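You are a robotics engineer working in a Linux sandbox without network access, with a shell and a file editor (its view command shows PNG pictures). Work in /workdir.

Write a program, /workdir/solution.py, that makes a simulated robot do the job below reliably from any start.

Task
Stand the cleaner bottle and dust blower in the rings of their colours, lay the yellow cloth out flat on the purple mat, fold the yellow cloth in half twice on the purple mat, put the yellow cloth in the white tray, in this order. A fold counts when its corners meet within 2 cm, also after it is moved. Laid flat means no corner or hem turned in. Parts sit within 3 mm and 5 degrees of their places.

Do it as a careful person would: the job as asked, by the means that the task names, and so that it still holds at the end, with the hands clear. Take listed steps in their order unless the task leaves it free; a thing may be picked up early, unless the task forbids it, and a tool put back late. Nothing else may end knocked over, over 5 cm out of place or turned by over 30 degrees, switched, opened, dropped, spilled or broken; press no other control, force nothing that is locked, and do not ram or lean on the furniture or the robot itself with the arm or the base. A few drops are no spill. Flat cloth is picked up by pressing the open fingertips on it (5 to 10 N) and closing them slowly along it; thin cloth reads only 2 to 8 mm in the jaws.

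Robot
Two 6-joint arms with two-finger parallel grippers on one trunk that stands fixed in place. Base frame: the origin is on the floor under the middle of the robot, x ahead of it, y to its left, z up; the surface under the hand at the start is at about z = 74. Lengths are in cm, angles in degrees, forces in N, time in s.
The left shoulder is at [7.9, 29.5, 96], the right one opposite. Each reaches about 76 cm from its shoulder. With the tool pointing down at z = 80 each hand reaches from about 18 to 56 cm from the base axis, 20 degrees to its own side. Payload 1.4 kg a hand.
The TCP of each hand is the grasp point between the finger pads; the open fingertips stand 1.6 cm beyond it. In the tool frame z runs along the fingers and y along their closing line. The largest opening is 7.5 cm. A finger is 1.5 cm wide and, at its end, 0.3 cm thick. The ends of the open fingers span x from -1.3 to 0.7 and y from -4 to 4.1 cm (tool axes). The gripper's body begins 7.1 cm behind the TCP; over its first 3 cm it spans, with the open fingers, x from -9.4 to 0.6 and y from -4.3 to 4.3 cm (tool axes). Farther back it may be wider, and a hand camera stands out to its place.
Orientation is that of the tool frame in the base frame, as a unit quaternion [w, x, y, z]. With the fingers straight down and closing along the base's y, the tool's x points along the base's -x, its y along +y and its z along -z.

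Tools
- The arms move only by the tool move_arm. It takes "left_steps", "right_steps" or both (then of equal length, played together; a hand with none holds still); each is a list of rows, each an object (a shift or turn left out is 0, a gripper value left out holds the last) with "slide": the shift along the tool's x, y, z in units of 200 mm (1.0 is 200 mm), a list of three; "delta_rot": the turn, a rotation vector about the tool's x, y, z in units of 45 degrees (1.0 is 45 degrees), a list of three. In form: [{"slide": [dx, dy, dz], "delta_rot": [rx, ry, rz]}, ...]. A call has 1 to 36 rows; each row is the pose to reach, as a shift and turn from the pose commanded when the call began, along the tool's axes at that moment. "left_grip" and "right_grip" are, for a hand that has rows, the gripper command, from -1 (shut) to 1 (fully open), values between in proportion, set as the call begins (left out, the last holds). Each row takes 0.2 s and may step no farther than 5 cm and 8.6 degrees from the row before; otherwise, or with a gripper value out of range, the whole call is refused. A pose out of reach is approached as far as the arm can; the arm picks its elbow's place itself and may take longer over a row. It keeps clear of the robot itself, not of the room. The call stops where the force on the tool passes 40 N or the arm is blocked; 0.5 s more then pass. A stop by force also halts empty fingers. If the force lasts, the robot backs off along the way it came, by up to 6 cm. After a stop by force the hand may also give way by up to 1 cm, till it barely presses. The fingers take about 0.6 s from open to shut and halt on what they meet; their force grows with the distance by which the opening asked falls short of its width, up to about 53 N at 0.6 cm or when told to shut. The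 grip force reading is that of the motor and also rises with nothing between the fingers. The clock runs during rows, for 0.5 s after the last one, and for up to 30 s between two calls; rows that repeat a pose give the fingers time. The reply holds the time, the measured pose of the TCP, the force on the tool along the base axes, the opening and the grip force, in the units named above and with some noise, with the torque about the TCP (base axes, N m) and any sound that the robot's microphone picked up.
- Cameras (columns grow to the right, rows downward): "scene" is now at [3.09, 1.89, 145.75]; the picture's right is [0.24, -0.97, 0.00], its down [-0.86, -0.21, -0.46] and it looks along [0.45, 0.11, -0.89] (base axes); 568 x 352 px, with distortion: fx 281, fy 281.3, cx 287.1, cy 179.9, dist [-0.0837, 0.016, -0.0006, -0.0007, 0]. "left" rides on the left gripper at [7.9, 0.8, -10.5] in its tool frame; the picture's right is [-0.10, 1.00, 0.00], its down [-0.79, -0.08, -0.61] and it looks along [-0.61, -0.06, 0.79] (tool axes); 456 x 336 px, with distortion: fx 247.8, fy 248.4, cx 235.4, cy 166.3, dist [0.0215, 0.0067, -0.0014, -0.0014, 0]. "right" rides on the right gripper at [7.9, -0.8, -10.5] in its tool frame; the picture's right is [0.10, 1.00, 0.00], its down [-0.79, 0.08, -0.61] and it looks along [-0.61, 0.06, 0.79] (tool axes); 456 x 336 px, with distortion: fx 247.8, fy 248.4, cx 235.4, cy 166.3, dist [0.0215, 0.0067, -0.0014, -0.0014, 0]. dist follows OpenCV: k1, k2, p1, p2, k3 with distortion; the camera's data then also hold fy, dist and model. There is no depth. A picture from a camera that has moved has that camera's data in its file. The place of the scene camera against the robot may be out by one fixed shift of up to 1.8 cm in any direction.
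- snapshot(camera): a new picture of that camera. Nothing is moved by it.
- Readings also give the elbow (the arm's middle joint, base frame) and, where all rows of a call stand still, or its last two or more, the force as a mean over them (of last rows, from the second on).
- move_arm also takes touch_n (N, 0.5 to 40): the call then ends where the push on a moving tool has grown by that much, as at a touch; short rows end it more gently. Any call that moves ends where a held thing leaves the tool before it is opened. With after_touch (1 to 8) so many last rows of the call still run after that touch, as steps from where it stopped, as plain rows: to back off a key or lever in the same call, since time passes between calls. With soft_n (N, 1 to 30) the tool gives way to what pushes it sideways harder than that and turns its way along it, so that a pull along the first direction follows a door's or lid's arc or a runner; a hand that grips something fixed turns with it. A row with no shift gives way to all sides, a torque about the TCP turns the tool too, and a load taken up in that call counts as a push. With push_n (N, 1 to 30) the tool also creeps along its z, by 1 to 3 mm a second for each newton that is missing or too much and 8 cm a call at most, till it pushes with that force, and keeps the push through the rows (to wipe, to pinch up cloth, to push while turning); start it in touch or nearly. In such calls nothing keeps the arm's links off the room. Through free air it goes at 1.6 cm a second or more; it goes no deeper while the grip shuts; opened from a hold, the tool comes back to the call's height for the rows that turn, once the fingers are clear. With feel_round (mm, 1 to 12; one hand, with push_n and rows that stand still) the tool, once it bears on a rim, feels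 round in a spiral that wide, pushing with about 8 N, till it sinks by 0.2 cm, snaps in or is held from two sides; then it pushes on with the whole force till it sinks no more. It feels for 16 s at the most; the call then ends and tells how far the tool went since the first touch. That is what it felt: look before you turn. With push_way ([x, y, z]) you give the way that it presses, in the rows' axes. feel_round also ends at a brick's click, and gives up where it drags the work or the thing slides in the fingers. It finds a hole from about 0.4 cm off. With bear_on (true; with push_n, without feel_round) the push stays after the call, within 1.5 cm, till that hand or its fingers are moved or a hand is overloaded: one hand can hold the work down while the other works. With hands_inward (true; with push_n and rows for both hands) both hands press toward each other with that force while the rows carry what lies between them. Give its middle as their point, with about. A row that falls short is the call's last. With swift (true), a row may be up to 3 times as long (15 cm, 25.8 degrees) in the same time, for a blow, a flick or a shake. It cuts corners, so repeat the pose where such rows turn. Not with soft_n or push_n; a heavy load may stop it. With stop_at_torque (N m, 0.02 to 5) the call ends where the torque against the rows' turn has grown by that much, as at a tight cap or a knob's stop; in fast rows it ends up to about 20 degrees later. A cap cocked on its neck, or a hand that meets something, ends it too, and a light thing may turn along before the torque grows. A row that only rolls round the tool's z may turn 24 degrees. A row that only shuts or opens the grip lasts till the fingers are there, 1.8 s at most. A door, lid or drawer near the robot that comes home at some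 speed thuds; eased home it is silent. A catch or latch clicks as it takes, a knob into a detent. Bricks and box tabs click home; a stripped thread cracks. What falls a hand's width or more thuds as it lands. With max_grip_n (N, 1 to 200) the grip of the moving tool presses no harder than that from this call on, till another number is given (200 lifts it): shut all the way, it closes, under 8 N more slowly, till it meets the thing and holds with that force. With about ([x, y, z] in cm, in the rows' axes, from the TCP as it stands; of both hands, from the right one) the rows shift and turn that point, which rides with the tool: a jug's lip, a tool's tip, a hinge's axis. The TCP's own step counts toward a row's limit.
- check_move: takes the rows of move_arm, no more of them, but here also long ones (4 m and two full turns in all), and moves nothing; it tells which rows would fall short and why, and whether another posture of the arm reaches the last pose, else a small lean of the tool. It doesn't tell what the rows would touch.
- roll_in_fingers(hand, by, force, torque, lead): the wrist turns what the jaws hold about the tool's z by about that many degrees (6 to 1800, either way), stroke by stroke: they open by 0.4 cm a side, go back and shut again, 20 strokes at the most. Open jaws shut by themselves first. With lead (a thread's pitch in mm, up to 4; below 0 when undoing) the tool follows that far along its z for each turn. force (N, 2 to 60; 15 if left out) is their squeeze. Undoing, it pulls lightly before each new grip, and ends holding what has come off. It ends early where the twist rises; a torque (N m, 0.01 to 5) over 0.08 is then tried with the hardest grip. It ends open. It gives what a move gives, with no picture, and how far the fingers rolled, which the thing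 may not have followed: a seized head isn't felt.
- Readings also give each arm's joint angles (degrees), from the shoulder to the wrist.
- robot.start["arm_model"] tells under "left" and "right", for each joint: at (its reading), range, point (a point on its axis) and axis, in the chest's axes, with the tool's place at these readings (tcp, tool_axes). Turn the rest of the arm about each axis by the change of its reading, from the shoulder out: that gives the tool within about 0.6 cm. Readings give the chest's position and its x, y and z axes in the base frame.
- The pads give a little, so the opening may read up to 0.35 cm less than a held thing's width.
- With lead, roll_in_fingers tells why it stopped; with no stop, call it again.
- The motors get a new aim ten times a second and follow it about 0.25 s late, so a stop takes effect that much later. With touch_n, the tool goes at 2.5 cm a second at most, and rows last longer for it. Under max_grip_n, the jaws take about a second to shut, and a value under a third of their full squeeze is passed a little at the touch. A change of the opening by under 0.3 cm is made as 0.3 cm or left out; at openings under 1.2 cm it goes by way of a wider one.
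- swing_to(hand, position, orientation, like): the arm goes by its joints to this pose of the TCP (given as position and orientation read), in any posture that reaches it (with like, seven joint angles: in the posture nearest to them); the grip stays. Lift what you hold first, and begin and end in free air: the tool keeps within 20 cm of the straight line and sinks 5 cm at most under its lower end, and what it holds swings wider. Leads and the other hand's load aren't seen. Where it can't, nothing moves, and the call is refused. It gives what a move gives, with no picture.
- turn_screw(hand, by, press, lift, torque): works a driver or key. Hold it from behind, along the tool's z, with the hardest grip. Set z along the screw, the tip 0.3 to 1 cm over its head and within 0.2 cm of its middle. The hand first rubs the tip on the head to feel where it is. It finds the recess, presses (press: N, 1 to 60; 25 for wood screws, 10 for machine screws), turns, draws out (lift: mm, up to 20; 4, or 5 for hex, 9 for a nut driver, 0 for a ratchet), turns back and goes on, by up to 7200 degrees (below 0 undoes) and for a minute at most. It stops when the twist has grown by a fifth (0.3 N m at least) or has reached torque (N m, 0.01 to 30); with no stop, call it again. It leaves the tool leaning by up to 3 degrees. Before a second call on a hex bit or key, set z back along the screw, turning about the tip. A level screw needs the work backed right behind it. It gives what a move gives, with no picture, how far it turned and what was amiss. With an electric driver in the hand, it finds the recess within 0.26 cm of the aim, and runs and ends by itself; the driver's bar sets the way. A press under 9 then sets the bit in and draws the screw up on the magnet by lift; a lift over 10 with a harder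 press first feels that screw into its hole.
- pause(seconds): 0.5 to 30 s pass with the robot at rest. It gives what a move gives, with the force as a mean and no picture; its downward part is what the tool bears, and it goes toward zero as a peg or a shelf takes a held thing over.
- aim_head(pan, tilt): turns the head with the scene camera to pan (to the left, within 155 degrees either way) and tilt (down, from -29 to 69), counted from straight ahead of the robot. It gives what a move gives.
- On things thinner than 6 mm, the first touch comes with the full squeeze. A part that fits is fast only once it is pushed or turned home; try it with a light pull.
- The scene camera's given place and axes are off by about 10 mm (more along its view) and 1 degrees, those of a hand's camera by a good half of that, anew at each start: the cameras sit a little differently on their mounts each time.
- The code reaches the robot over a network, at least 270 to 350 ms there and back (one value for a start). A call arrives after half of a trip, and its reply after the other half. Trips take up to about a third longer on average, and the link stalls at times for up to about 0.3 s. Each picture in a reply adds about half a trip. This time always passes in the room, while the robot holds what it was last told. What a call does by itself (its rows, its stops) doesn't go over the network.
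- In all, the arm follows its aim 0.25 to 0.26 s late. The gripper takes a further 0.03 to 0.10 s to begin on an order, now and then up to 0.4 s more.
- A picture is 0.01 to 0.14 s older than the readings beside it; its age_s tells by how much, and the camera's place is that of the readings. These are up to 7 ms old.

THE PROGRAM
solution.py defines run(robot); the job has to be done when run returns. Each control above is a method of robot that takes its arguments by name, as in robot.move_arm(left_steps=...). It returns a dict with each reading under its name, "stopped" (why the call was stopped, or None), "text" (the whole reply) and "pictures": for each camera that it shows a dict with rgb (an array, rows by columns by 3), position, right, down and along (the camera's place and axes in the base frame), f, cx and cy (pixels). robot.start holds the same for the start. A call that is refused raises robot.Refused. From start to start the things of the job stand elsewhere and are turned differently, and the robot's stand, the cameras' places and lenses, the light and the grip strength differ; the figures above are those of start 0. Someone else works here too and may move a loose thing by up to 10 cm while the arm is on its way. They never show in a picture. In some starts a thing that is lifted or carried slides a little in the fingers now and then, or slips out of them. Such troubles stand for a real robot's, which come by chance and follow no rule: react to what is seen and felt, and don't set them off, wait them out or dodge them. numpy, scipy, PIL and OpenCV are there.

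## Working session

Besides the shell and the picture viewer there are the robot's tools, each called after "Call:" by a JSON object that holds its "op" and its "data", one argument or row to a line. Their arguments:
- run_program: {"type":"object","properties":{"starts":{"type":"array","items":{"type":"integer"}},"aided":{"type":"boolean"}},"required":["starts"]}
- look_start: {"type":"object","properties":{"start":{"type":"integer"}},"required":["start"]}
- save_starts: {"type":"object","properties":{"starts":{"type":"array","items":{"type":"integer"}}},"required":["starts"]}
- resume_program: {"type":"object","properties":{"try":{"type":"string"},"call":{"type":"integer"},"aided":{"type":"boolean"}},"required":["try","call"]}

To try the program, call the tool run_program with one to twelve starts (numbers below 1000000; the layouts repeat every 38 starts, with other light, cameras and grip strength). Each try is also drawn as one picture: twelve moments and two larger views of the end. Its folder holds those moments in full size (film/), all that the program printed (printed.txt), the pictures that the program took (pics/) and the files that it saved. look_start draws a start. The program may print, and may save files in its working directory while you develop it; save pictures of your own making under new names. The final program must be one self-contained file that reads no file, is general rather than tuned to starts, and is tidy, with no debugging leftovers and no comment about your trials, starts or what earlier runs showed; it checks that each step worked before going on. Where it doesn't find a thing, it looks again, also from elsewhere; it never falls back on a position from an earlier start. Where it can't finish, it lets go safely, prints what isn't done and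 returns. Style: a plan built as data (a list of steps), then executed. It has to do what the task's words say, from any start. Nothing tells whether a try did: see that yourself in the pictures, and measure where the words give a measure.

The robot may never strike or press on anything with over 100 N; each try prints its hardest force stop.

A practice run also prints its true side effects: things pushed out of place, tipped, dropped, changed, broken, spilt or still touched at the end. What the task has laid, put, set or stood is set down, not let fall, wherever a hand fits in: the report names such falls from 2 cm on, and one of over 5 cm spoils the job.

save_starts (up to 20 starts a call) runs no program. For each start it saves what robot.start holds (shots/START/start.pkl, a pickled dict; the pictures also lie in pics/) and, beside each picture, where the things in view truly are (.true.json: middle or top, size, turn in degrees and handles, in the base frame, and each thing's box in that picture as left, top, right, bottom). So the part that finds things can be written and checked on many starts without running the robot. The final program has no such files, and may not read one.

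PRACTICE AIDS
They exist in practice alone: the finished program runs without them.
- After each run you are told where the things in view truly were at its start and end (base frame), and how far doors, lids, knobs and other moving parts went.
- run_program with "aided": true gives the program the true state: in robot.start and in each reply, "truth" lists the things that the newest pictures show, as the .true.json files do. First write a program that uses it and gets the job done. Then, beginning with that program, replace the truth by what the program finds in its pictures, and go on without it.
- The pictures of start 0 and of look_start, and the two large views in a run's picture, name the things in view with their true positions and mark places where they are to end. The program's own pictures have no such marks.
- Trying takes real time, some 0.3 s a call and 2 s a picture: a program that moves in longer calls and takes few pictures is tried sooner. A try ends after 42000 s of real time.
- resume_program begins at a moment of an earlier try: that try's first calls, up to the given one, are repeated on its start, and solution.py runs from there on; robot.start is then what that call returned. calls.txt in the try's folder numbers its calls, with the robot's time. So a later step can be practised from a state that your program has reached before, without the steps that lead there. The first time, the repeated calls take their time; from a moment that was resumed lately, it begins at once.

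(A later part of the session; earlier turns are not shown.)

View /workdir/view/a.png

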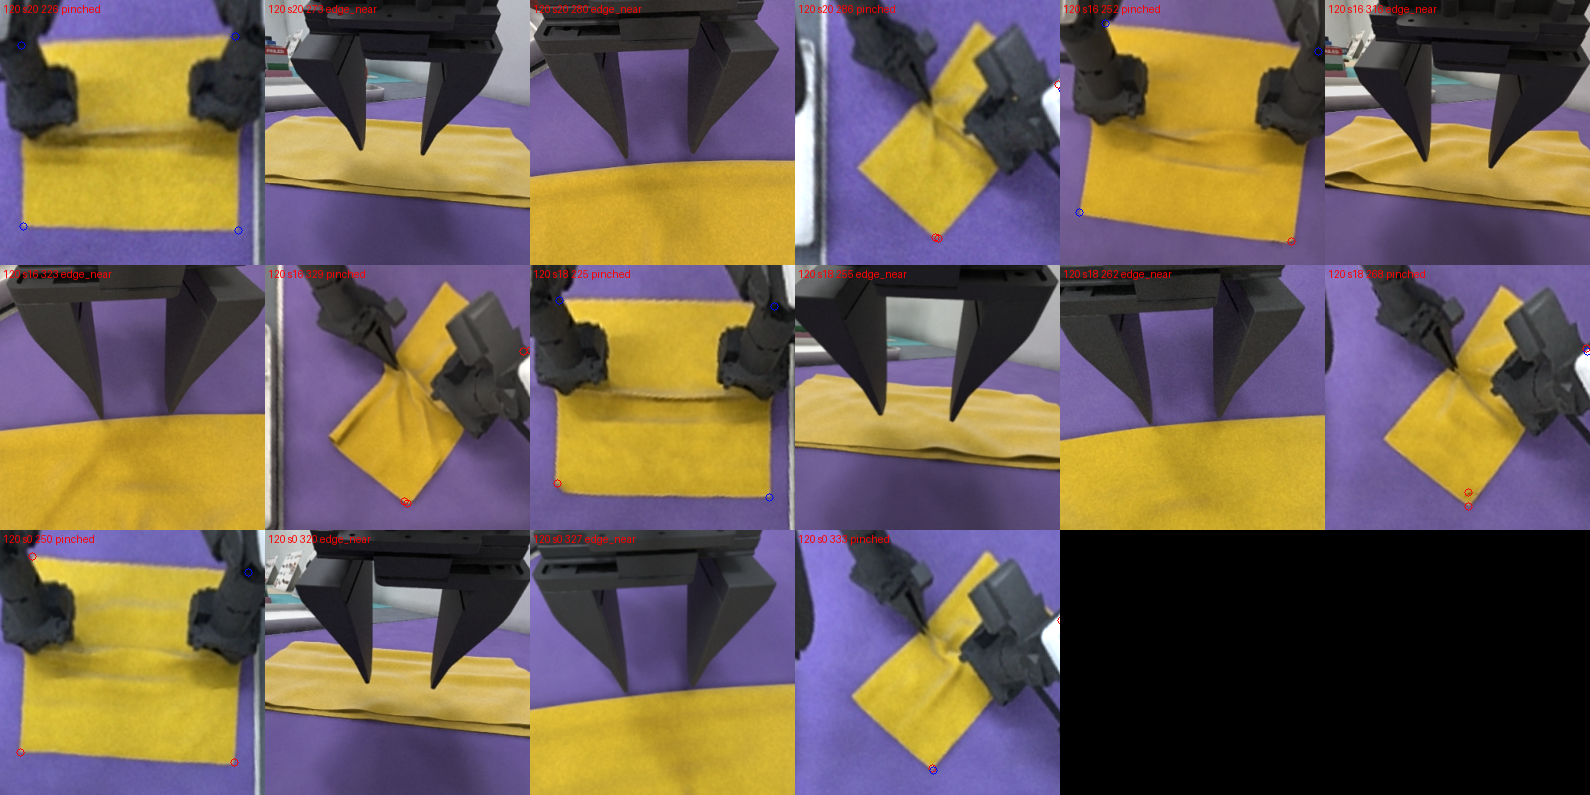

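```bash
cd /workdir && mkdir -p old/v10 && cp src/*.py old/v10/ && wc -l src/*.py && cat src/10_geometry.py src/20_rig.py
```

```text
   244 src/10_geometry.py
   137 src/20_rig.py
   176 src/30_survey.py
   208 src/40_things.py
   162 src/50_sheet.py
   180 src/60_job.py
   305 src/70_stand.py
   464 src/80_cloth.py
   154 src/85_fold.py
    35 src/90_plan.py
  2065 total
import collections
import itertools
import math

import cv2
import numpy as np
from scipy.spatial.transform import Rotation

HANDS = ("left", "right")
SIGN = {"left": 1, "right": -1}
UP = np.array([0.0, 0.0, 1.0])
FINGERS_DOWN = np.diag([-1.0, 1.0, -1.0])
TIP = 1.6             # the fingertips stand this far beyond the TCP
JAWS = 7.5            # largest opening

# Hue and its leeway, range of saturation, range of brightness.
COLOURS = {"purple": (266, 30, (0.2, 1), (0.1, 1)), "yellow": (48, 17, (0.28, 1), (0.06, 1)),
           "red": (2, 20, (0.4, 1), (0.08, 1)), "blue": (214, 21, (0.33, 1), (0.1, 1)),
           "pale": (0, 180, (0, 0.27), (0.25, 1)), "black": (0, 180, (0, 1), (0, 0.27))}


class Trouble(Exception):
    """A step cannot be finished."""


class Setback(Exception):
    """One attempt at a step has failed."""


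# ---------------------------------------------------------------- geometry

def turn(vector):
    """Rotation matrix of a rotation vector in degrees."""
    return Rotation.from_rotvec(np.array(vector, float), degrees=True).as_matrix()


def turn_of(matrix):
    return Rotation.from_matrix(matrix).as_rotvec(degrees=True)


def unit(v):
    v = np.asarray(v, float)
    return v / (np.linalg.norm(v, axis=-1, keepdims=True) + 1e-12)


def length(v):
    return np.linalg.norm(v, axis=-1)


def heading(degrees):
    return np.array([math.cos(math.radians(degrees)), math.sin(math.radians(degrees))])


def bearing(v):
    return math.degrees(math.atan2(v[1], v[0]))


def wrap(degrees, period=360.0):
    return (degrees + period / 2) % period - period / 2


def left_of(v):
    v = np.asarray(v, float)
    return np.stack([-v[..., 1], v[..., 0]], -1)


def at(xy, z):
    xy = np.asarray(xy, float)[..., :2]
    return np.concatenate([xy, np.broadcast_to(z, xy.shape[:-1])[..., None]], -1)


def facing(yaw, lean=0.0, roll=0.0):
    """Tool axes with the camera looking along yaw and the fingers leaning that way from straight down."""
    return turn([0, 0, yaw]) @ turn([0, -lean, 0]) @ FINGERS_DOWN @ turn([0, 0, roll])


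def other(hand):
    return HANDS[hand == "left"]


class Linkage:
    """Closed-form kinematics of one arm, with its lengths taken from the arm model."""

    JOINTS = [0, 1, 3, 4, 5, 6]

    def __init__(self, model, chest):
        points = np.array(model["point"], float)[self.JOINTS] + chest
        axes = unit(np.array(model["axis"], float)[self.JOINTS])
        self.limits = np.array(model["range"], float)[self.JOINTS]
        self.base = points[0, :2]
        self.sign = np.sign(axes[0, 2])
        self.shoulder = np.array([length(points[1, :2] - self.base), points[1, 2]])
        self.upper = length(points[2] - points[1])
        self.fore = length(points[3] - points[2])
        reading = np.array(model["at"], float)[self.JOINTS]
        out = at(heading(self.sign * reading[0]), 0)
        forearm = points[3] - points[2]
        self.crook = reading[1] + reading[2] - math.degrees(math.atan2(forearm @ out, forearm[2]))
        wrist = points[4] + axes[4] * ((points[3] - points[4]) @ axes[4])
        self.link = length(wrist - points[3])
        self.wrist = np.array(model["tool_axes"], float) @ (wrist - chest - model["tcp"])

    def chain(self, q):
        """Shoulder, elbow and both wrist joints, then the TCP and the tool axes."""
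        yaw = self.sign * q[0]
        out = at(heading(yaw), 0)
        joints = [at(self.base, self.shoulder[1]) + out * self.shoulder[0]]
        pitch = q[1] + q[2] + q[3]
        for size, angle in ((self.upper, q[1]), (self.fore, q[1] + q[2] - self.crook), (self.link, pitch)):
            joints.append(joints[-1] + size * (out * math.sin(math.radians(angle)) + UP * math.cos(math.radians(angle))))
        first, second, third = turn([[0, 0, yaw], [0, pitch - 180, 0], [self.sign * (90 - q[4]), 0, 0]])
        axes = first @ second @ third @ FINGERS_DOWN @ turn([0, 0, self.sign * q[5]])
        return np.array(joints), joints[-1] - axes @ self.wrist, axes

    def forward(self, q):
        return self.chain(q)[1:]

    def inverse(self, position, axes):
        """Joint angles for a tool pose; a negative elbow angle says that it is too far away."""
        wrist = position + axes @ self.wrist
        yaw = bearing(wrist[:2] - self.base)
        out = at(heading(yaw), 0)
        along = axes[:, 2]
        pitch = math.atan2(along @ out, along[2]) % (2 * math.pi)
        swing = math.degrees(math.asin(np.clip(along[:2] @ left_of(out), -1, 1)))
        r = length(wrist[:2] - self.base) - self.shoulder[0] - self.link * math.sin(pitch)
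        z = wrist[2] - self.shoulder[1] - self.link * math.cos(pitch)
        cosine = (r * r + z * z - self.upper ** 2 - self.fore ** 2) / (2 * self.upper * self.fore)
        bend = math.acos(min(max(cosine, -1), 1))
        shoulder = math.degrees(math.atan2(r, z) - math.atan2(self.fore * math.sin(bend), self.upper + self.fore * math.cos(bend)))
        elbow = math.degrees(bend) + self.crook - 200 * max(cosine - 1, 0)
        back = out * math.cos(pitch) - UP * math.sin(pitch)
        roll = math.degrees(math.atan2(-(back @ axes[:, 1]), back @ axes[:, 0]))
        return np.array([self.sign * yaw, shoulder, elbow, math.degrees(pitch) - shoulder - elbow,
                         90 - self.sign * swing, self.sign * roll])

    def slack(self, q):
        """Degrees left before a joint ends or the elbow is straight."""
        return min((q - self.limits[:, 0]).min(), (self.limits[:, 1] - q).min(), q[2] - self.crook - 12)


class View:
    """A picture with its camera: projects points of the room and casts rays through pixels."""

    def __init__(self, picture):
        self.rgb = np.asarray(picture["rgb"])
        self.given = (np.array(picture["position"], float),
                      Rotation.from_matrix(np.array([picture[k] for k in ("right", "down", "along")], float).T).as_matrix())
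        self.position, self.axes = self.given
        self.focal = picture["f"]
        self.lens = np.array([[picture["f"], 0, picture["cx"]], [0, picture.get("fy", picture["f"]), picture["cy"]], [0, 0, 1.0]])
        self.distortion = np.array(picture.get("dist", np.zeros(5)), float)
        self.smooth = cv2.GaussianBlur(self.rgb.astype(np.float32), (0, 0), 0.7)
        self.hue, self.saturation, self.value = cv2.split(cv2.cvtColor(self.smooth / 255, cv2.COLOR_RGB2HSV))
        self.colours = {}
        self.covered = np.zeros(self.hue.shape, np.uint8)

    def project(self, points):
        local = (np.asarray(points, float) - self.position) @ self.axes
        x, y = np.moveaxis(local[..., :2] / np.maximum(local[..., 2:], 1e-3), -1, 0)
        r2 = np.minimum(x * x + y * y, 2.5)
        k1, k2, p1, p2, k3 = self.distortion
        gain = 1 + r2 * (k1 + r2 * (k2 + r2 * k3))
        u = x * gain + 2 * p1 * x * y + p2 * (r2 + 2 * x * x)
        v = y * gain + p1 * (r2 + 2 * y * y) + 2 * p2 * x * y
        return np.stack([u, v], -1) * self.lens.diagonal()[:2] + self.lens[:2, 2]

    def local_rays(self, pixels):
        pixels = np.asarray(pixels, float)
        if not pixels.size:
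            return np.zeros((0, 3))
        flat = cv2.undistortPointsIter(pixels.reshape(-1, 1, 2), self.lens, self.distortion, None, None,
                                       (cv2.TERM_CRITERIA_COUNT, 12, 0))
        return unit(at(flat.reshape(pixels.shape), 1.0))

    def rays(self, pixels):
        return self.local_rays(pixels) @ self.axes.T

    def on_plane(self, pixels, z):
        rays = self.rays(pixels)
        return self.position + rays * ((z - self.position[2]) / np.minimum(rays[..., 2:], -1e-3))

    def shows(self, pixels, margin=2):
        height, width = self.hue.shape
        within = np.all((pixels >= margin) & (pixels <= np.array([width, height]) - 1 - margin), -1)
        return within & (sample(self.covered, pixels) < 0.5)

    def mask_out(self, points):
        """From now on, what lies behind the hull of these points counts as out of sight."""
        cv2.fillConvexPoly(self.covered, cv2.convexHull(np.clip(self.project(points), -2000, 2000).astype(np.int32)), 1)

    def colour(self, name):
        """Which pixels have a named colour."""
        if name not in self.colours:
            hue, width, saturation, value = COLOURS[name]
            self.colours[name] = ((np.abs(wrap(self.hue - hue)) <= width) & (self.saturation >= saturation[0]) &
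                                  (self.saturation <= saturation[1]) & (self.value >= value[0]) & (self.value <= value[1]))
        return self.colours[name]


def crossing(views, points):
    """Where the first camera's ray to its point passes the second's, and by how much it misses."""
    near, far = (unit(point - view.position) for view, point in zip(views, points))
    along, _, miss = np.linalg.solve(np.c_[near, -far, unit(np.cross(near, far))], views[1].position - views[0].position)
    return views[0].position + along * near, miss


def sample(image, pixels):
    """Values of an image between its pixels; zero outside of it."""
    spots = np.asarray(pixels, np.float32)
    rows = spots.reshape(-1, spots.shape[-2] if spots.ndim > 1 else 1, 2)
    if not rows.size:
        return np.zeros(spots.shape[:-1] + image.shape[2:])
    return cv2.remap(np.asarray(image, np.float32), rows, None, cv2.INTER_LINEAR).reshape(spots.shape[:-1] + image.shape[2:])


def outlines(mask, least=100):
    found = cv2.findContours(mask.astype(np.uint8), cv2.RETR_EXTERNAL, cv2.CHAIN_APPROX_NONE)[0]
    return sorted((c[:, 0].astype(float) for c in found if cv2.contourArea(c) >= least), key=len, reverse=True)


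def outward(outline, span=3):
    """Unit normals of a closed outline."""
    normals = unit(left_of(np.roll(outline, -span, 0) - np.roll(outline, span, 0)))
    return -normals * np.sign(cv2.contourArea(outline.astype(np.float32), True))


def steepest(image, pixels, normals, reach):
    """Where a grey image rises most along each normal, or a coloured one changes most, and by how much a pixel."""
    steps = np.arange(-reach - 0.5, reach + 0.51, 0.25)
    values = sample(image, pixels[:, None] + steps[:, None] * normals[:, None])
    rise = values[:, 4:] - values[:, :-4]
    if rise.ndim == 3:
        rise = length(rise)
    peak = rise.max(1)
    near = np.abs(np.arange(rise.shape[1]) - rise.argmax(1)[:, None]) < 8
    weight = np.clip(rise - 0.7 * peak[:, None], 0, None) * near
    return pixels + normals * (weight @ steps[2:-2] / (weight.sum(1) + 1e-9))[:, None], peak


def grid(reach, step):
    """Points of a square grid round the origin."""
    ticks = np.arange(-reach, reach + step / 2, step)
    return np.stack(np.meshgrid(ticks, ticks, indexing="ij"), -1).reshape(-1, 2)


# ---------------------------------------------------------------- the robot

# Balls (x, y, z, radius in the tool's frame) that cover a finger, from its inner face on, and the rest of the hand.
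FINGER_BALLS = np.array([(0, 0.15, 1, 0.6), (-1, 0.7, -2, 1.4), (-1, 1, -5.5, 1.5), (-4, 1, -5.5, 1.5), (-8, 1, -7, 1.5)])
HAND_BALLS = np.array([(-4.4, 0, -12, 4.6), (-4.4, 0, -17, 4.5), (8, 0, -11, 2.4)])
LIMB_RADII = (7.0, 5.5, 4.5)


def hand_balls(opening=JAWS):
    finger = FINGER_BALLS + [0, opening / 2, 0, 0]
    return np.vstack([finger, finger * [1, -1, 1, 1], HAND_BALLS])


def room_between(a, b):
    """The least distance between two sets of balls."""
    return (length(a[:, None, :3] - b[:, :3]) - a[:, 3:] - b[:, 3]).min()


class Arm:
    """One arm: its linkage, its calibration and the pose that it was last told."""

    def __init__(self, hand, start):
        self.hand = hand
        self.linkage = Linkage(start["arm_model"][hand], np.array(start["chest position"], float))
        self.offsets = np.zeros(6)
        self.take(start)
        self.told = self.read
        self.adrift = False

    def take(self, reply):
        w, x, y, z = reply[self.hand + "_orientation"]
        self.read = np.array(reply[self.hand + "_position"], float), Rotation.from_quat([x, y, z, w]).as_matrix()
        self.joints = self.linkage.inverse(*self.read)
        self.gap = reply[self.hand + "_finger_gap"]
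        self.force = np.array(reply.get(self.hand + "_mean force", reply[self.hand + "_ft_force"]), float)

    @property
    def pose(self):
        """Where the tool truly is."""
        return self.linkage.forward(self.joints + self.offsets)

    @property
    def goal(self):
        """Where the tool would truly be if it had followed its last command exactly."""
        return self.linkage.forward(self.linkage.inverse(*self.told) + self.offsets)

    def command_for(self, pose):
        q = self.linkage.inverse(*pose)
        if q[2] <= self.linkage.crook:
            return pose
        return self.linkage.forward(q - self.offsets)

    def slack(self, pose):
        return self.linkage.slack(self.linkage.inverse(*pose) - self.offsets)

    def bearing_to(self, point):
        return bearing(np.asarray(point)[:2] - self.linkage.base)

    def balls(self, pose):
        """Balls that cover the whole arm when its tool has a pose."""
        joints, hand = self.linkage.chain(self.linkage.inverse(*pose))[0], hand_balls(4.5)
        limbs = [np.c_[np.linspace(a, b, 6), np.full(6, radius)] for a, b, radius in zip(joints, joints[1:], LIMB_RADII)]
        return np.vstack(limbs + [np.c_[pose[0] + hand[:, :3] @ pose[1].T, hand[:, 3]]])


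def between(a, b, share):
    return a[0] + (b[0] - a[0]) * share, a[1] @ turn(turn_of(a[1].T @ b[1]) * share)


def shifted(pose, shift):
    return pose[0] + shift, pose[1]


def in_steps(starts, legs, step, twist=7.5):
    """Cuts the legs of a way into steps; a leg holds one pose for each hand."""
    rows = []
    for leg in legs:
        count = max(max(length(b[0] - a[0]) / step, length(turn_of(a[1].T @ b[1])) / twist) for a, b in zip(starts, leg))
        count = max(1, math.ceil(count))
        rows += [[between(a, b, (i + 1) / count) for a, b in zip(starts, leg)] for i in range(count)]
        starts = leg
    return rows


class Rig:
    """The robot, moved by true poses in the base frame."""

    def __init__(self, robot):
        self.robot = robot
        self.arms = {hand: Arm(hand, robot.start) for hand in HANDS}

    def call(self, name, **arguments):
        reply = getattr(self.robot, name)(**arguments)
        if "left_position" in reply:
            for arm in self.arms.values():
                arm.take(reply)
        return reply

    def move(self, ways, step=3.5, hold=0, opening=None, exact=False, **options):
        """Moves the hands through their way points, step cm a row; says whether they got through.

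        With exact, the command makes up for how far each hand now rests off its last command."""
        arms = [self.arms[hand] for hand in ways]
        ways = [way if isinstance(way, list) else [way] for way in ways.values()]
        if exact:
            ways = [[shifted(pose, np.clip(arm.goal[0] - arm.pose[0], -1, 1)) for pose in way] for arm, way in zip(arms, ways)]
        rows = in_steps([arm.goal for arm in arms], zip(*ways), step)
        rows = [[arm.command_for(pose) for arm, pose in zip(arms, row)] for row in rows + rows[-1:] * hold]
        rows = in_steps([arm.told for arm in arms], rows, 4.9, 8.4)
        for first in range(0, len(rows), 36):
            part = rows[first:first + 36]
            arguments = dict(options)
            for arm, poses in zip(arms, zip(*part)):
                position, axes = arm.told
                arguments[arm.hand + "_steps"] = [{"slide": ((p - position) @ axes / 20).round(6).tolist(),
                                                   "delta_rot": (turn_of(axes.T @ a) / 45).round(6).tolist()} for p, a in poses]
                if opening is not None:
                    arguments[arm.hand + "_grip"] = 2 * opening / JAWS - 1
            reply = self.call("move_arm", **arguments)
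            yielding = "push_n" in options or "soft_n" in options
            short = bool(reply["stopped"])
            for arm, pose in zip(arms, part[-1]):
                short |= not yielding and (length(arm.read[0] - pose[0]) > 2.5 or length(turn_of(arm.read[1].T @ pose[1])) > 8)
            for arm, pose in zip(arms, part[-1]):
                arm.told = arm.read if short or yielding or arm.adrift else pose
                arm.adrift = short or yielding
            if short:
                return False
        return True

    def grip(self, hands, opening, **options):
        """Opens or shuts fingers with the hands at rest."""
        for hand in hands:
            options.update({hand + "_steps": [{}], hand + "_grip": 2 * opening / JAWS - 1})
        self.call("move_arm", **options)
```

```bash
cd /workdir && cat src/50_sheet.py src/60_job.py
```

```text
# ---------------------------------------------------------------- the cloth in a picture

SIDE = 35.4
DIAGONAL = SIDE * math.sqrt(2)
INSET = 1.5             # from a hem to the middle of a pinch whose ridge crosses it


def own_fingers(view):
    """Mask of what a hand's own fingers and body hide from its camera."""
    mask = np.zeros(view.hue.shape, np.uint8)
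    if view.name in HANDS:
        finger = np.array([(x, view.gap / 2 + y, z) for z, xs, ys in ((TIP, (-0.8, 0.7), (0, 0.4)), (-7, (-9.4, 0.7), (0, 2.4)))
                           for x in xs for y in ys])
        body = np.array([(x, y, z) for x in (-9.4, 0.7) for y in (-6.2, 6.2) for z in (-6.8, -9)])
        for part in (finger, finger * [1, -1, 1], body):
            pixels = view.project(view.hand_pose[0] + part @ view.hand_pose[1].T)
            cv2.fillConvexPoly(mask, cv2.convexHull(np.clip(pixels, -2000, 2000).astype(np.int32)), 1)
    return cv2.dilate(mask, np.ones((13, 13)))


class Sheet:
    """The outline of the cloth on the table, anticlockwise, as one picture shows it."""

    SPACING = 0.25

    def __init__(self, view, survey, height=0.2):
        pixels = np.argwhere(view.colour("yellow"))[:, ::-1]
        x, y = survey.to_mat(view.on_plane(pixels, survey.table)).T
        mask = np.zeros(view.hue.shape, np.uint8)
        mask[pixels[:, 1], pixels[:, 0]] = (np.abs(x) < MAT[0] / 2 + 0.5) & (np.abs(y) < 53)
        patches = outlines(cv2.morphologyEx(mask, cv2.MORPH_OPEN, np.ones((3, 3))), 150)
        if not patches:
            raise Setback("the yellow cloth is not in sight")
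        patches.sort(key=lambda outline: -cv2.contourArea(outline.astype(np.float32)))
        patches = [self.traced(view, pixels, survey.table + height) for pixels in patches]
        self.points, self.sure = patches[0][:, :2], patches[0][:, 2] > 0.99
        self.share = cv2.contourArea(self.points.astype(np.float32)) / SIDE ** 2
        self.borders = np.vstack([np.c_[rows[:, :2], -outward(rows[:, :2]), rows[:, 3]][rows[:, 2] > 0.99] for rows in patches])

    def traced(self, view, pixels, z):
        """Evenly spaced points of an outline, with whether each is a true edge and whether the mat lies beyond it."""
        normals = outward(pixels, 2)
        pixels = steepest(view.smooth @ np.float32([0.5, 0.5, -1]), pixels, -normals, 2)[0]
        sure = view.shows(pixels, 4) & (sample(own_fingers(view), pixels) == 0)
        rows = np.c_[view.on_plane(pixels, z)[:, :2].clip(-150, 150), sure, sample(view.colour("purple"), pixels + 4 * normals)]
        if cv2.contourArea(rows[:, :2].astype(np.float32), True) < 0:
            rows = rows[::-1]
        along = np.cumsum(length(rows[:, :2] - np.roll(rows[:, :2], 1, 0)))
        return np.array([np.interp(np.arange(0, along[-1], self.SPACING), along, column, period=along[-1]) for column in rows.T]).T

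    def extreme(self, way):
        """Index of the point that lies farthest along a way."""
        return (self.points @ way).argmax()

    def tip_near(self, place, way):
        """The point that stands out farthest along a way near a place, or that place if none is to be seen."""
        close = (length(self.points - place) < 5) & self.sure
        index = np.where(close, self.points @ way, -np.inf).argmax()
        return self.points[index] if close[np.arange(index - 2, index + 3) % len(close)].all() else place

    def inner_points(self):
        """Points inside of the outline, the farthest from it first."""
        points, contour = self.points.mean(0) + grid(18, 2), self.points.astype(np.float32)
        depths = np.array([cv2.pointPolygonTest(contour, point.tolist(), True) for point in points])
        return points[np.argsort(-depths)[:(depths > 2).sum()]]

    def side_grip(self, index, other_end, side, least):
        """Where to pinch the side that leaves a hem's end, beyond what is turned in there, and how far that is from the hem."""
        tip, out = self.points[index], unit(self.points[index] - other_end)
        depths, widths = ((self.points[(index + side * np.arange(90)) % len(self.points)] - tip) @ np.c_[side * left_of(out), out]).T
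        margins = least + np.arange(0, 3.1, 0.5)
        before, width, beyond = (np.interp(margins + step, np.maximum.accumulate(depths), widths) for step in (-2, 0, 2))
        best = np.maximum(beyond - before, 1.2).argmin()
        return tip + margins[best] * side * left_of(out) + (width[best] - INSET) * out, margins[best]

    def hems(self, index, span=4.0):
        """The directions in which the outline leaves one of its points."""
        steps = round(span / self.SPACING)
        return [unit(self.points[(index + way * steps) % len(self.points)] - self.points[index]) for way in (1, -1)]

    def corner(self, index, span=4.0):
        """A point of the outline, the way into the cloth from it and its inner angle."""
        ahead, back = self.hems(index, span)
        angle = (bearing(back) - bearing(ahead)) % 360
        return self.points[index], heading(bearing(ahead) + angle / 2), angle

    def tips(self):
        """Indices of the points that stand out, the sharpest first."""
        found = []
        for index in sorted({self.extreme(heading(way)) for way in range(0, 360, 15)}, key=lambda k: max(self.corner(k)[2], 60)):
            if self.sure[index] and all(length(self.points[index] - self.points[known]) > 3 for known in found):
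                found.append(index)
        return found

    def bulge(self, first, last):
        """How far the outline from one point on to another strays from their chord."""
        points = self.points[np.arange(first, first + (last - first) % len(self.points) + 1) % len(self.points)]
        return np.abs((points - points[0]) @ left_of(unit(points[-1] - points[0]))).max()

    def edge_offset(self, place, inward, reach, on_mat=False):
        """How far inward of a place the edge runs that has the cloth on that side."""
        across, along = ((self.borders[:, :2] - place) @ np.c_[inward, left_of(inward)]).T
        near = (np.abs(across) < reach) & (np.abs(along) < 1.6) & (self.borders[:, 2:4] @ inward > 0.8)
        near &= self.borders[:, 4] >= 0.5 * on_mat
        if near.sum() < 4:
            raise Setback("the yellow cloth is not where it was seen")
        return np.median(across[near])


class Quad:
    """The four straight edges that fit an outline best."""

    def __init__(self, sheet, yaw):
        box = cv2.boxPoints(cv2.minAreaRect(sheet.points.astype(np.float32)))
        yaw += wrap(bearing(box[1] - box[0]) - yaw, 90)
        indices = [sheet.extreme(heading(yaw + way)) for way in (-135, -45, 45, 135)]
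        self.tips = tips = sheet.points[indices]
        self.angles = np.array([sheet.corner(index, 3)[2] for index in indices])
        normals, offsets = [], []
        for a, b in zip(tips, np.roll(tips, -1, 0)):
            along, across = ((sheet.points - a) @ np.c_[unit(b - a), left_of(unit(b - a))]).T
            points = np.vstack([a, b, sheet.points[(np.abs(across) < 2.5) & (along > 1) & (along < length(b - a) - 1)]])
            line = cv2.fitLine(points.astype(np.float32), cv2.DIST_L1, 0, 0.01, 0.01).ravel().astype(float)
            normals.append(left_of(line[:2]) * np.sign(line[:2] @ (b - a)))
            offsets.append(normals[-1] @ line[2:])
        normals, offsets = np.array(normals), np.array(offsets)
        # Anticlockwise from the near right corner; the sides are the right, far, left and near one.
        self.corners = np.array([np.linalg.lstsq(normals[[k - 1, k]], offsets[[k - 1, k]], rcond=None)[0] for k in range(4)])
        self.sides = length(np.roll(self.corners, -1, 0) - self.corners)
        self.middle = self.corners.mean(0)
        self.left = unit(self.corners[2:].sum(0) - self.corners[:2].sum(0))
        self.ahead = -left_of(self.left)
        self.ragged = np.abs((sheet.points @ normals.T - offsets).min(1)).max()
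        self.blunt = length(sheet.points - self.corners[:, None]).min(1)

    def hems(self, k):
        return unit(self.corners[[(k + 1) % 4, k - 1]] - self.corners[k])

    def measures(self, depth, width, leeway):
        """Whether its sides are as long as given."""
        return np.abs(self.sides - [depth, width, depth, width]).max() < leeway


def bare_hem(view, z, middle, way, ends):
    """How far the lower hem of a fold stands out at two places along it, or None; the upper hem shows as a dark line."""
    along, across = np.arange(-14, 14.1, 0.5), np.arange(-3, 8, 0.05)
    pixels = view.project(at(middle + along[:, None, None] * left_of(way) + across[:, None] * way, z))
    light = sample(view.rgb @ np.float32([0.5, 0.5, 0]), pixels) + 1
    yellow = sample(view.colour("yellow"), pixels) > 0.5
    seen = (yellow[:, :120].sum(1) > 10) & ~yellow[:, 0] & view.shows(pixels[:, 40]) & (sample(own_fingers(view), pixels[:, 70]) == 0)
    if seen.sum() < 20:
        raise Setback("the yellow cloth is not where it was seen")
    dips = 1 - light / cv2.morphologyEx(light, cv2.MORPH_CLOSE, np.ones((1, 15)))
    dips = np.array([np.roll(row, -first)[:100] for row, first in zip(dips[seen], yellow[seen].argmax(1))])
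    dips[:, :4] = 0
    dips = cv2.GaussianBlur(np.minimum(dips, 0.3), (9, 1), 2)
    lines = grid(3.5, 0.05) + 1
    at_along = lines.mean(1)[:, None] + np.diff(lines) * along[seen] / np.diff(ends)
    scores = dips[np.arange(len(dips)), np.clip(np.round(at_along / 0.05).astype(int), 0, 99)].mean(1)
    return lines[scores.argmax()] - 0.2 if scores.max() > 0.06 else None


# ---------------------------------------------------------------- the job

# Poses for the survey: distance from the arm's base, bearing from the mat's middle, height, turn, lean.
LOOKS = [(30, 0, 27, 0, 15), (33, -16, 22, 60, 10), (40, 0, 29, 35, 35), (41, 8, 21, 75, 5), (50, 0, 22, 0, 30),
         (41, -8, 21, -75, 5), (40, 0, 29, -35, 35), (33, 16, 22, -60, 10), (26, 0, 21, 0, -8)]

PLATE = np.array([17.5, 42.0, 88.0])            # how far the robot's own plate reaches ahead, aside and up
# How far a way rises over its higher end and swerves to its left; None leaves that to the joints.
DETOURS = [(None, 0), (0, 0), (4, 0), (None, 5), (None, -5), (0, 7), (0, -7), (0, None), (8, 0), (0, 13), (0, -13), (12, 0), (6, 10), (6, -10)]
ARMS_APART = 3.5                                # the robot keeps its arms this far from each other


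def box_distance(beyond):
    """Distance from a box, given how far points lie beyond its faces."""
    return length(np.maximum(beyond, 0)) + np.minimum(beyond.max(-1), 0)


class Worker:
    """Moves and looks that every step of the job needs."""

    def __init__(self, robot):
        self.rig = Rig(robot)
        self.arms = self.rig.arms
        self.survey = Survey(self.rig)
        self.poses = {}         # where the bottle and the blower were last seen
        self.tray = None        # its middle and turn

    @property
    def table(self):
        return self.survey.table

    def parked(self, hand):
        way = self.survey.mat_yaw + (42 if hand == "left" else -12)
        return at(self.arms[hand].linkage.base + 19 * heading(way), self.table + 26), facing(way, 7)

    def is_parked(self, hand):
        return length(self.arms[hand].pose[0] - self.parked(hand)[0]) < 3.5

    def park(self, *hands):
        """Gets hands out of the way; where one has crossed to the other's side, the farther one goes first."""
        hands = sorted(hands or HANDS, key=lambda hand: -self.arms[hand].pose[0][0])
        crossed = any(SIGN[hand] * self.arms[hand].pose[0][1] < -5 for hand in hands)
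        for group in [hands] * (not crossed) + [[hand] for hand in hands] * 2:
            ways = {hand: self.route(hand, self.parked(hand)) for hand in group if not self.is_parked(hand)}
            if ways:
                self.rig.move(ways, opening=JAWS)

    def in_tray(self, spot, height=TRAY_FLOOR):
        return at(self.tray[0] + turn([0, 0, self.tray[1]])[:2, :2] @ spot, self.table + height)

    def free_space(self, points, ignore):
        """Distance of each point from all on and round the table that a hand must not hit."""
        height = points[:, 2] - self.table
        x, y = self.survey.to_mat(points).T
        gaps = [MAT[0] / 2 - x, y + 52,
                box_distance(np.c_[points[:, 0], np.abs(points[:, 1]), points[:, 2]] - PLATE)]
        gaps += [box_distance(np.c_[length(points[:, :2] - arm.linkage.base) - 7, points[:, 2] - 104]) for arm in self.arms.values()]
        if self.tray:
            x, y = ((points[:, :2] - self.tray[0]) @ turn([0, 0, self.tray[1]])[:2, :2]).T
            rim = box_distance(np.abs(np.c_[x, y]) - TRAY / 2)
            walls = np.minimum(np.abs(rim), np.maximum(np.abs(x - 8.6), rim))
            gaps.append(box_distance(np.c_[walls - 0.3, height - TRAY_RIM - 0.8]))
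        for thing, (base, frame) in self.poses.items():
            if thing is not ignore:
                local = (points - base) @ frame
                gaps.append(box_distance(np.c_[length(local[:, :2]) - thing.radius, local[:, 2] - thing.height, -local[:, 2]]))
        return np.min(gaps, 0)

    def margin(self, hand, poses, ignore=None, load=None):
        """The least room, in cm, that the hand and the joints have at these poses; a load is a thing and its hold."""
        balls = [hand_balls()]
        if load:
            ignore, (base, frame) = load
            balls.append([(*(base + frame[:, 2] * level), ignore.radius) for level in np.arange(1.5, ignore.height - 1, 2.5)])
        balls = np.vstack(balls)
        points = np.vstack([position + balls[:, :3] @ axes.T for position, axes in poses])
        may_touch = np.tile(balls[:, 2] > -3, len(poses))
        gaps = np.minimum(self.free_space(points, ignore), points[:, 2] - self.table + 2.5 * may_touch)
        arm, neighbour = self.arms[hand], self.arms[other(hand)]
        beside = neighbour.balls(neighbour.goal)
        return min((gaps - np.tile(balls[:, 3], len(poses))).min(),
                   *(min(arm.slack(pose) / 4, room_between(arm.balls(pose), beside) - ARMS_APART) for pose in poses))

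    def route(self, hand, goal, load=None):
        """Way points to a pose: straight if that is clear, else over or round what stands in the way."""
        arm = self.arms[hand]
        start = arm.goal
        joints = [arm.linkage.inverse(*pose) for pose in (start, goal)]
        side = at(unit(left_of(goal[0][:2] - start[0][:2])), 0)
        enough = min(2.5, self.margin(hand, [start, goal], load=load) - 0.1)
        tried = []
        for rise, aside in DETOURS:
            way = []
            for share in (0.12, 0.3, 0.5, 0.7, 0.88):
                position, axes = arm.linkage.forward(joints[0] + (joints[1] - joints[0]) * share)
                if aside is not None:
                    position = between(start, goal, share)[0] + side * aside * math.sin(math.pi * share) ** 0.5
                if rise is not None:
                    position[2] = max(start[0][2], goal[0][2]) + rise
                way.append((position, axes))
            way.append(goal)
            tried.append((self.margin(hand, [row[0] for row in in_steps([start], zip(way), 3, 20)], load=load), way))
            if tried[-1][0] >= enough:
                return way
        return max(tried, key=lambda entry: entry[0])[1]

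    def travel(self, hand, goal, load=None, **options):
        return self.rig.move({hand: self.route(hand, goal, load)}, **options)

    def tips(self, hand):
        """Where the fingertips of a hand were last sent, with the tool's axes."""
        position, axes = self.arms[hand].goal
        return position + TIP * axes[:, 2], axes

    def reaching(self, hand, tips):
        """The tool's pose for given fingertips, pitched outward and turned back as far as the arm's reach and wrist demand."""
        arm = self.arms[hand]
        hinge = at(heading(arm.bearing_to(tips[0]) - 90), 0)
        tried = []
        for pitch in range(95):
            axes = turn(hinge * pitch) @ tips[1]
            roll = arm.linkage.inverse(tips[0] - TIP * axes[:, 2], axes)[5] - arm.offsets[5]
            axes = axes @ turn(UP * arm.linkage.sign * (np.clip(roll, *(arm.linkage.limits[5] + [7.5, -7.5])) - roll))
            pose = tips[0] - TIP * axes[:, 2], axes
            tried.append((arm.slack(pose), pose))
            if tried[-1][0] > 7:
                break
        return max(tried, key=lambda entry: entry[0])[1]

    def sweep(self, ways, step=2.2, **options):
        """Moves the fingertips of the hands through their way points at an even pace."""
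        rows = in_steps([self.tips(hand) for hand in ways], zip(*ways.values()), step, 6)
        ways = {hand: [self.reaching(hand, tips) for tips in way] for hand, way in zip(ways, zip(*rows))}
        return self.rig.move(ways, step=4.5, **options)

    def find_mat(self):
        view = self.survey.view("scene", self.rig.robot.start["pictures"]["scene"])
        for pan in (None, 0, -40, 40):
            if pan is not None:
                self.rig.call("aim_head", pan=pan, tilt=58)
                view = self.survey.look("scene")
            if self.survey.find_mat(view):
                return
        raise Trouble("the purple mat is not in sight")

    def calibrate(self):
        survey = self.survey
        self.find_mat()
        self.park()
        self.rig.call("aim_head", pan=bearing(survey.from_mat([0, 3])), tilt=60)
        view = survey.look("scene")
        survey.find_mat(view)
        survey.add(view)
        for hand, arm in self.arms.items():
            views = []
            for reach, swing, height, twist, lean in LOOKS:
                way = arm.bearing_to(survey.mat_middle) + swing
                pose = at(arm.linkage.base + reach * heading(way), self.table + height), facing(way + twist, lean)
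                if arm.slack(pose) > 2:
                    self.rig.move({hand: pose}, hold=1)
                    views.append(survey.look(hand))
                    survey.add(views[-1])
            survey.add_fingers(views)
            self.park(hand)
        if survey.solve() > 1.5:
            raise Trouble("the cameras do not agree on the mat's place")

    def overview(self):
        """A picture of the bench with both arms out of the way."""
        self.park()
        return self.survey.look("scene")

    def locate_tray(self, view):
        near = self.tray or (self.survey.from_mat([-14, 36]), self.survey.mat_yaw)
        score, middle, yaw = find_tray(view, self.table, *near)
        if score > 0.09:
            self.tray = middle, yaw
        return score > 0.09
```

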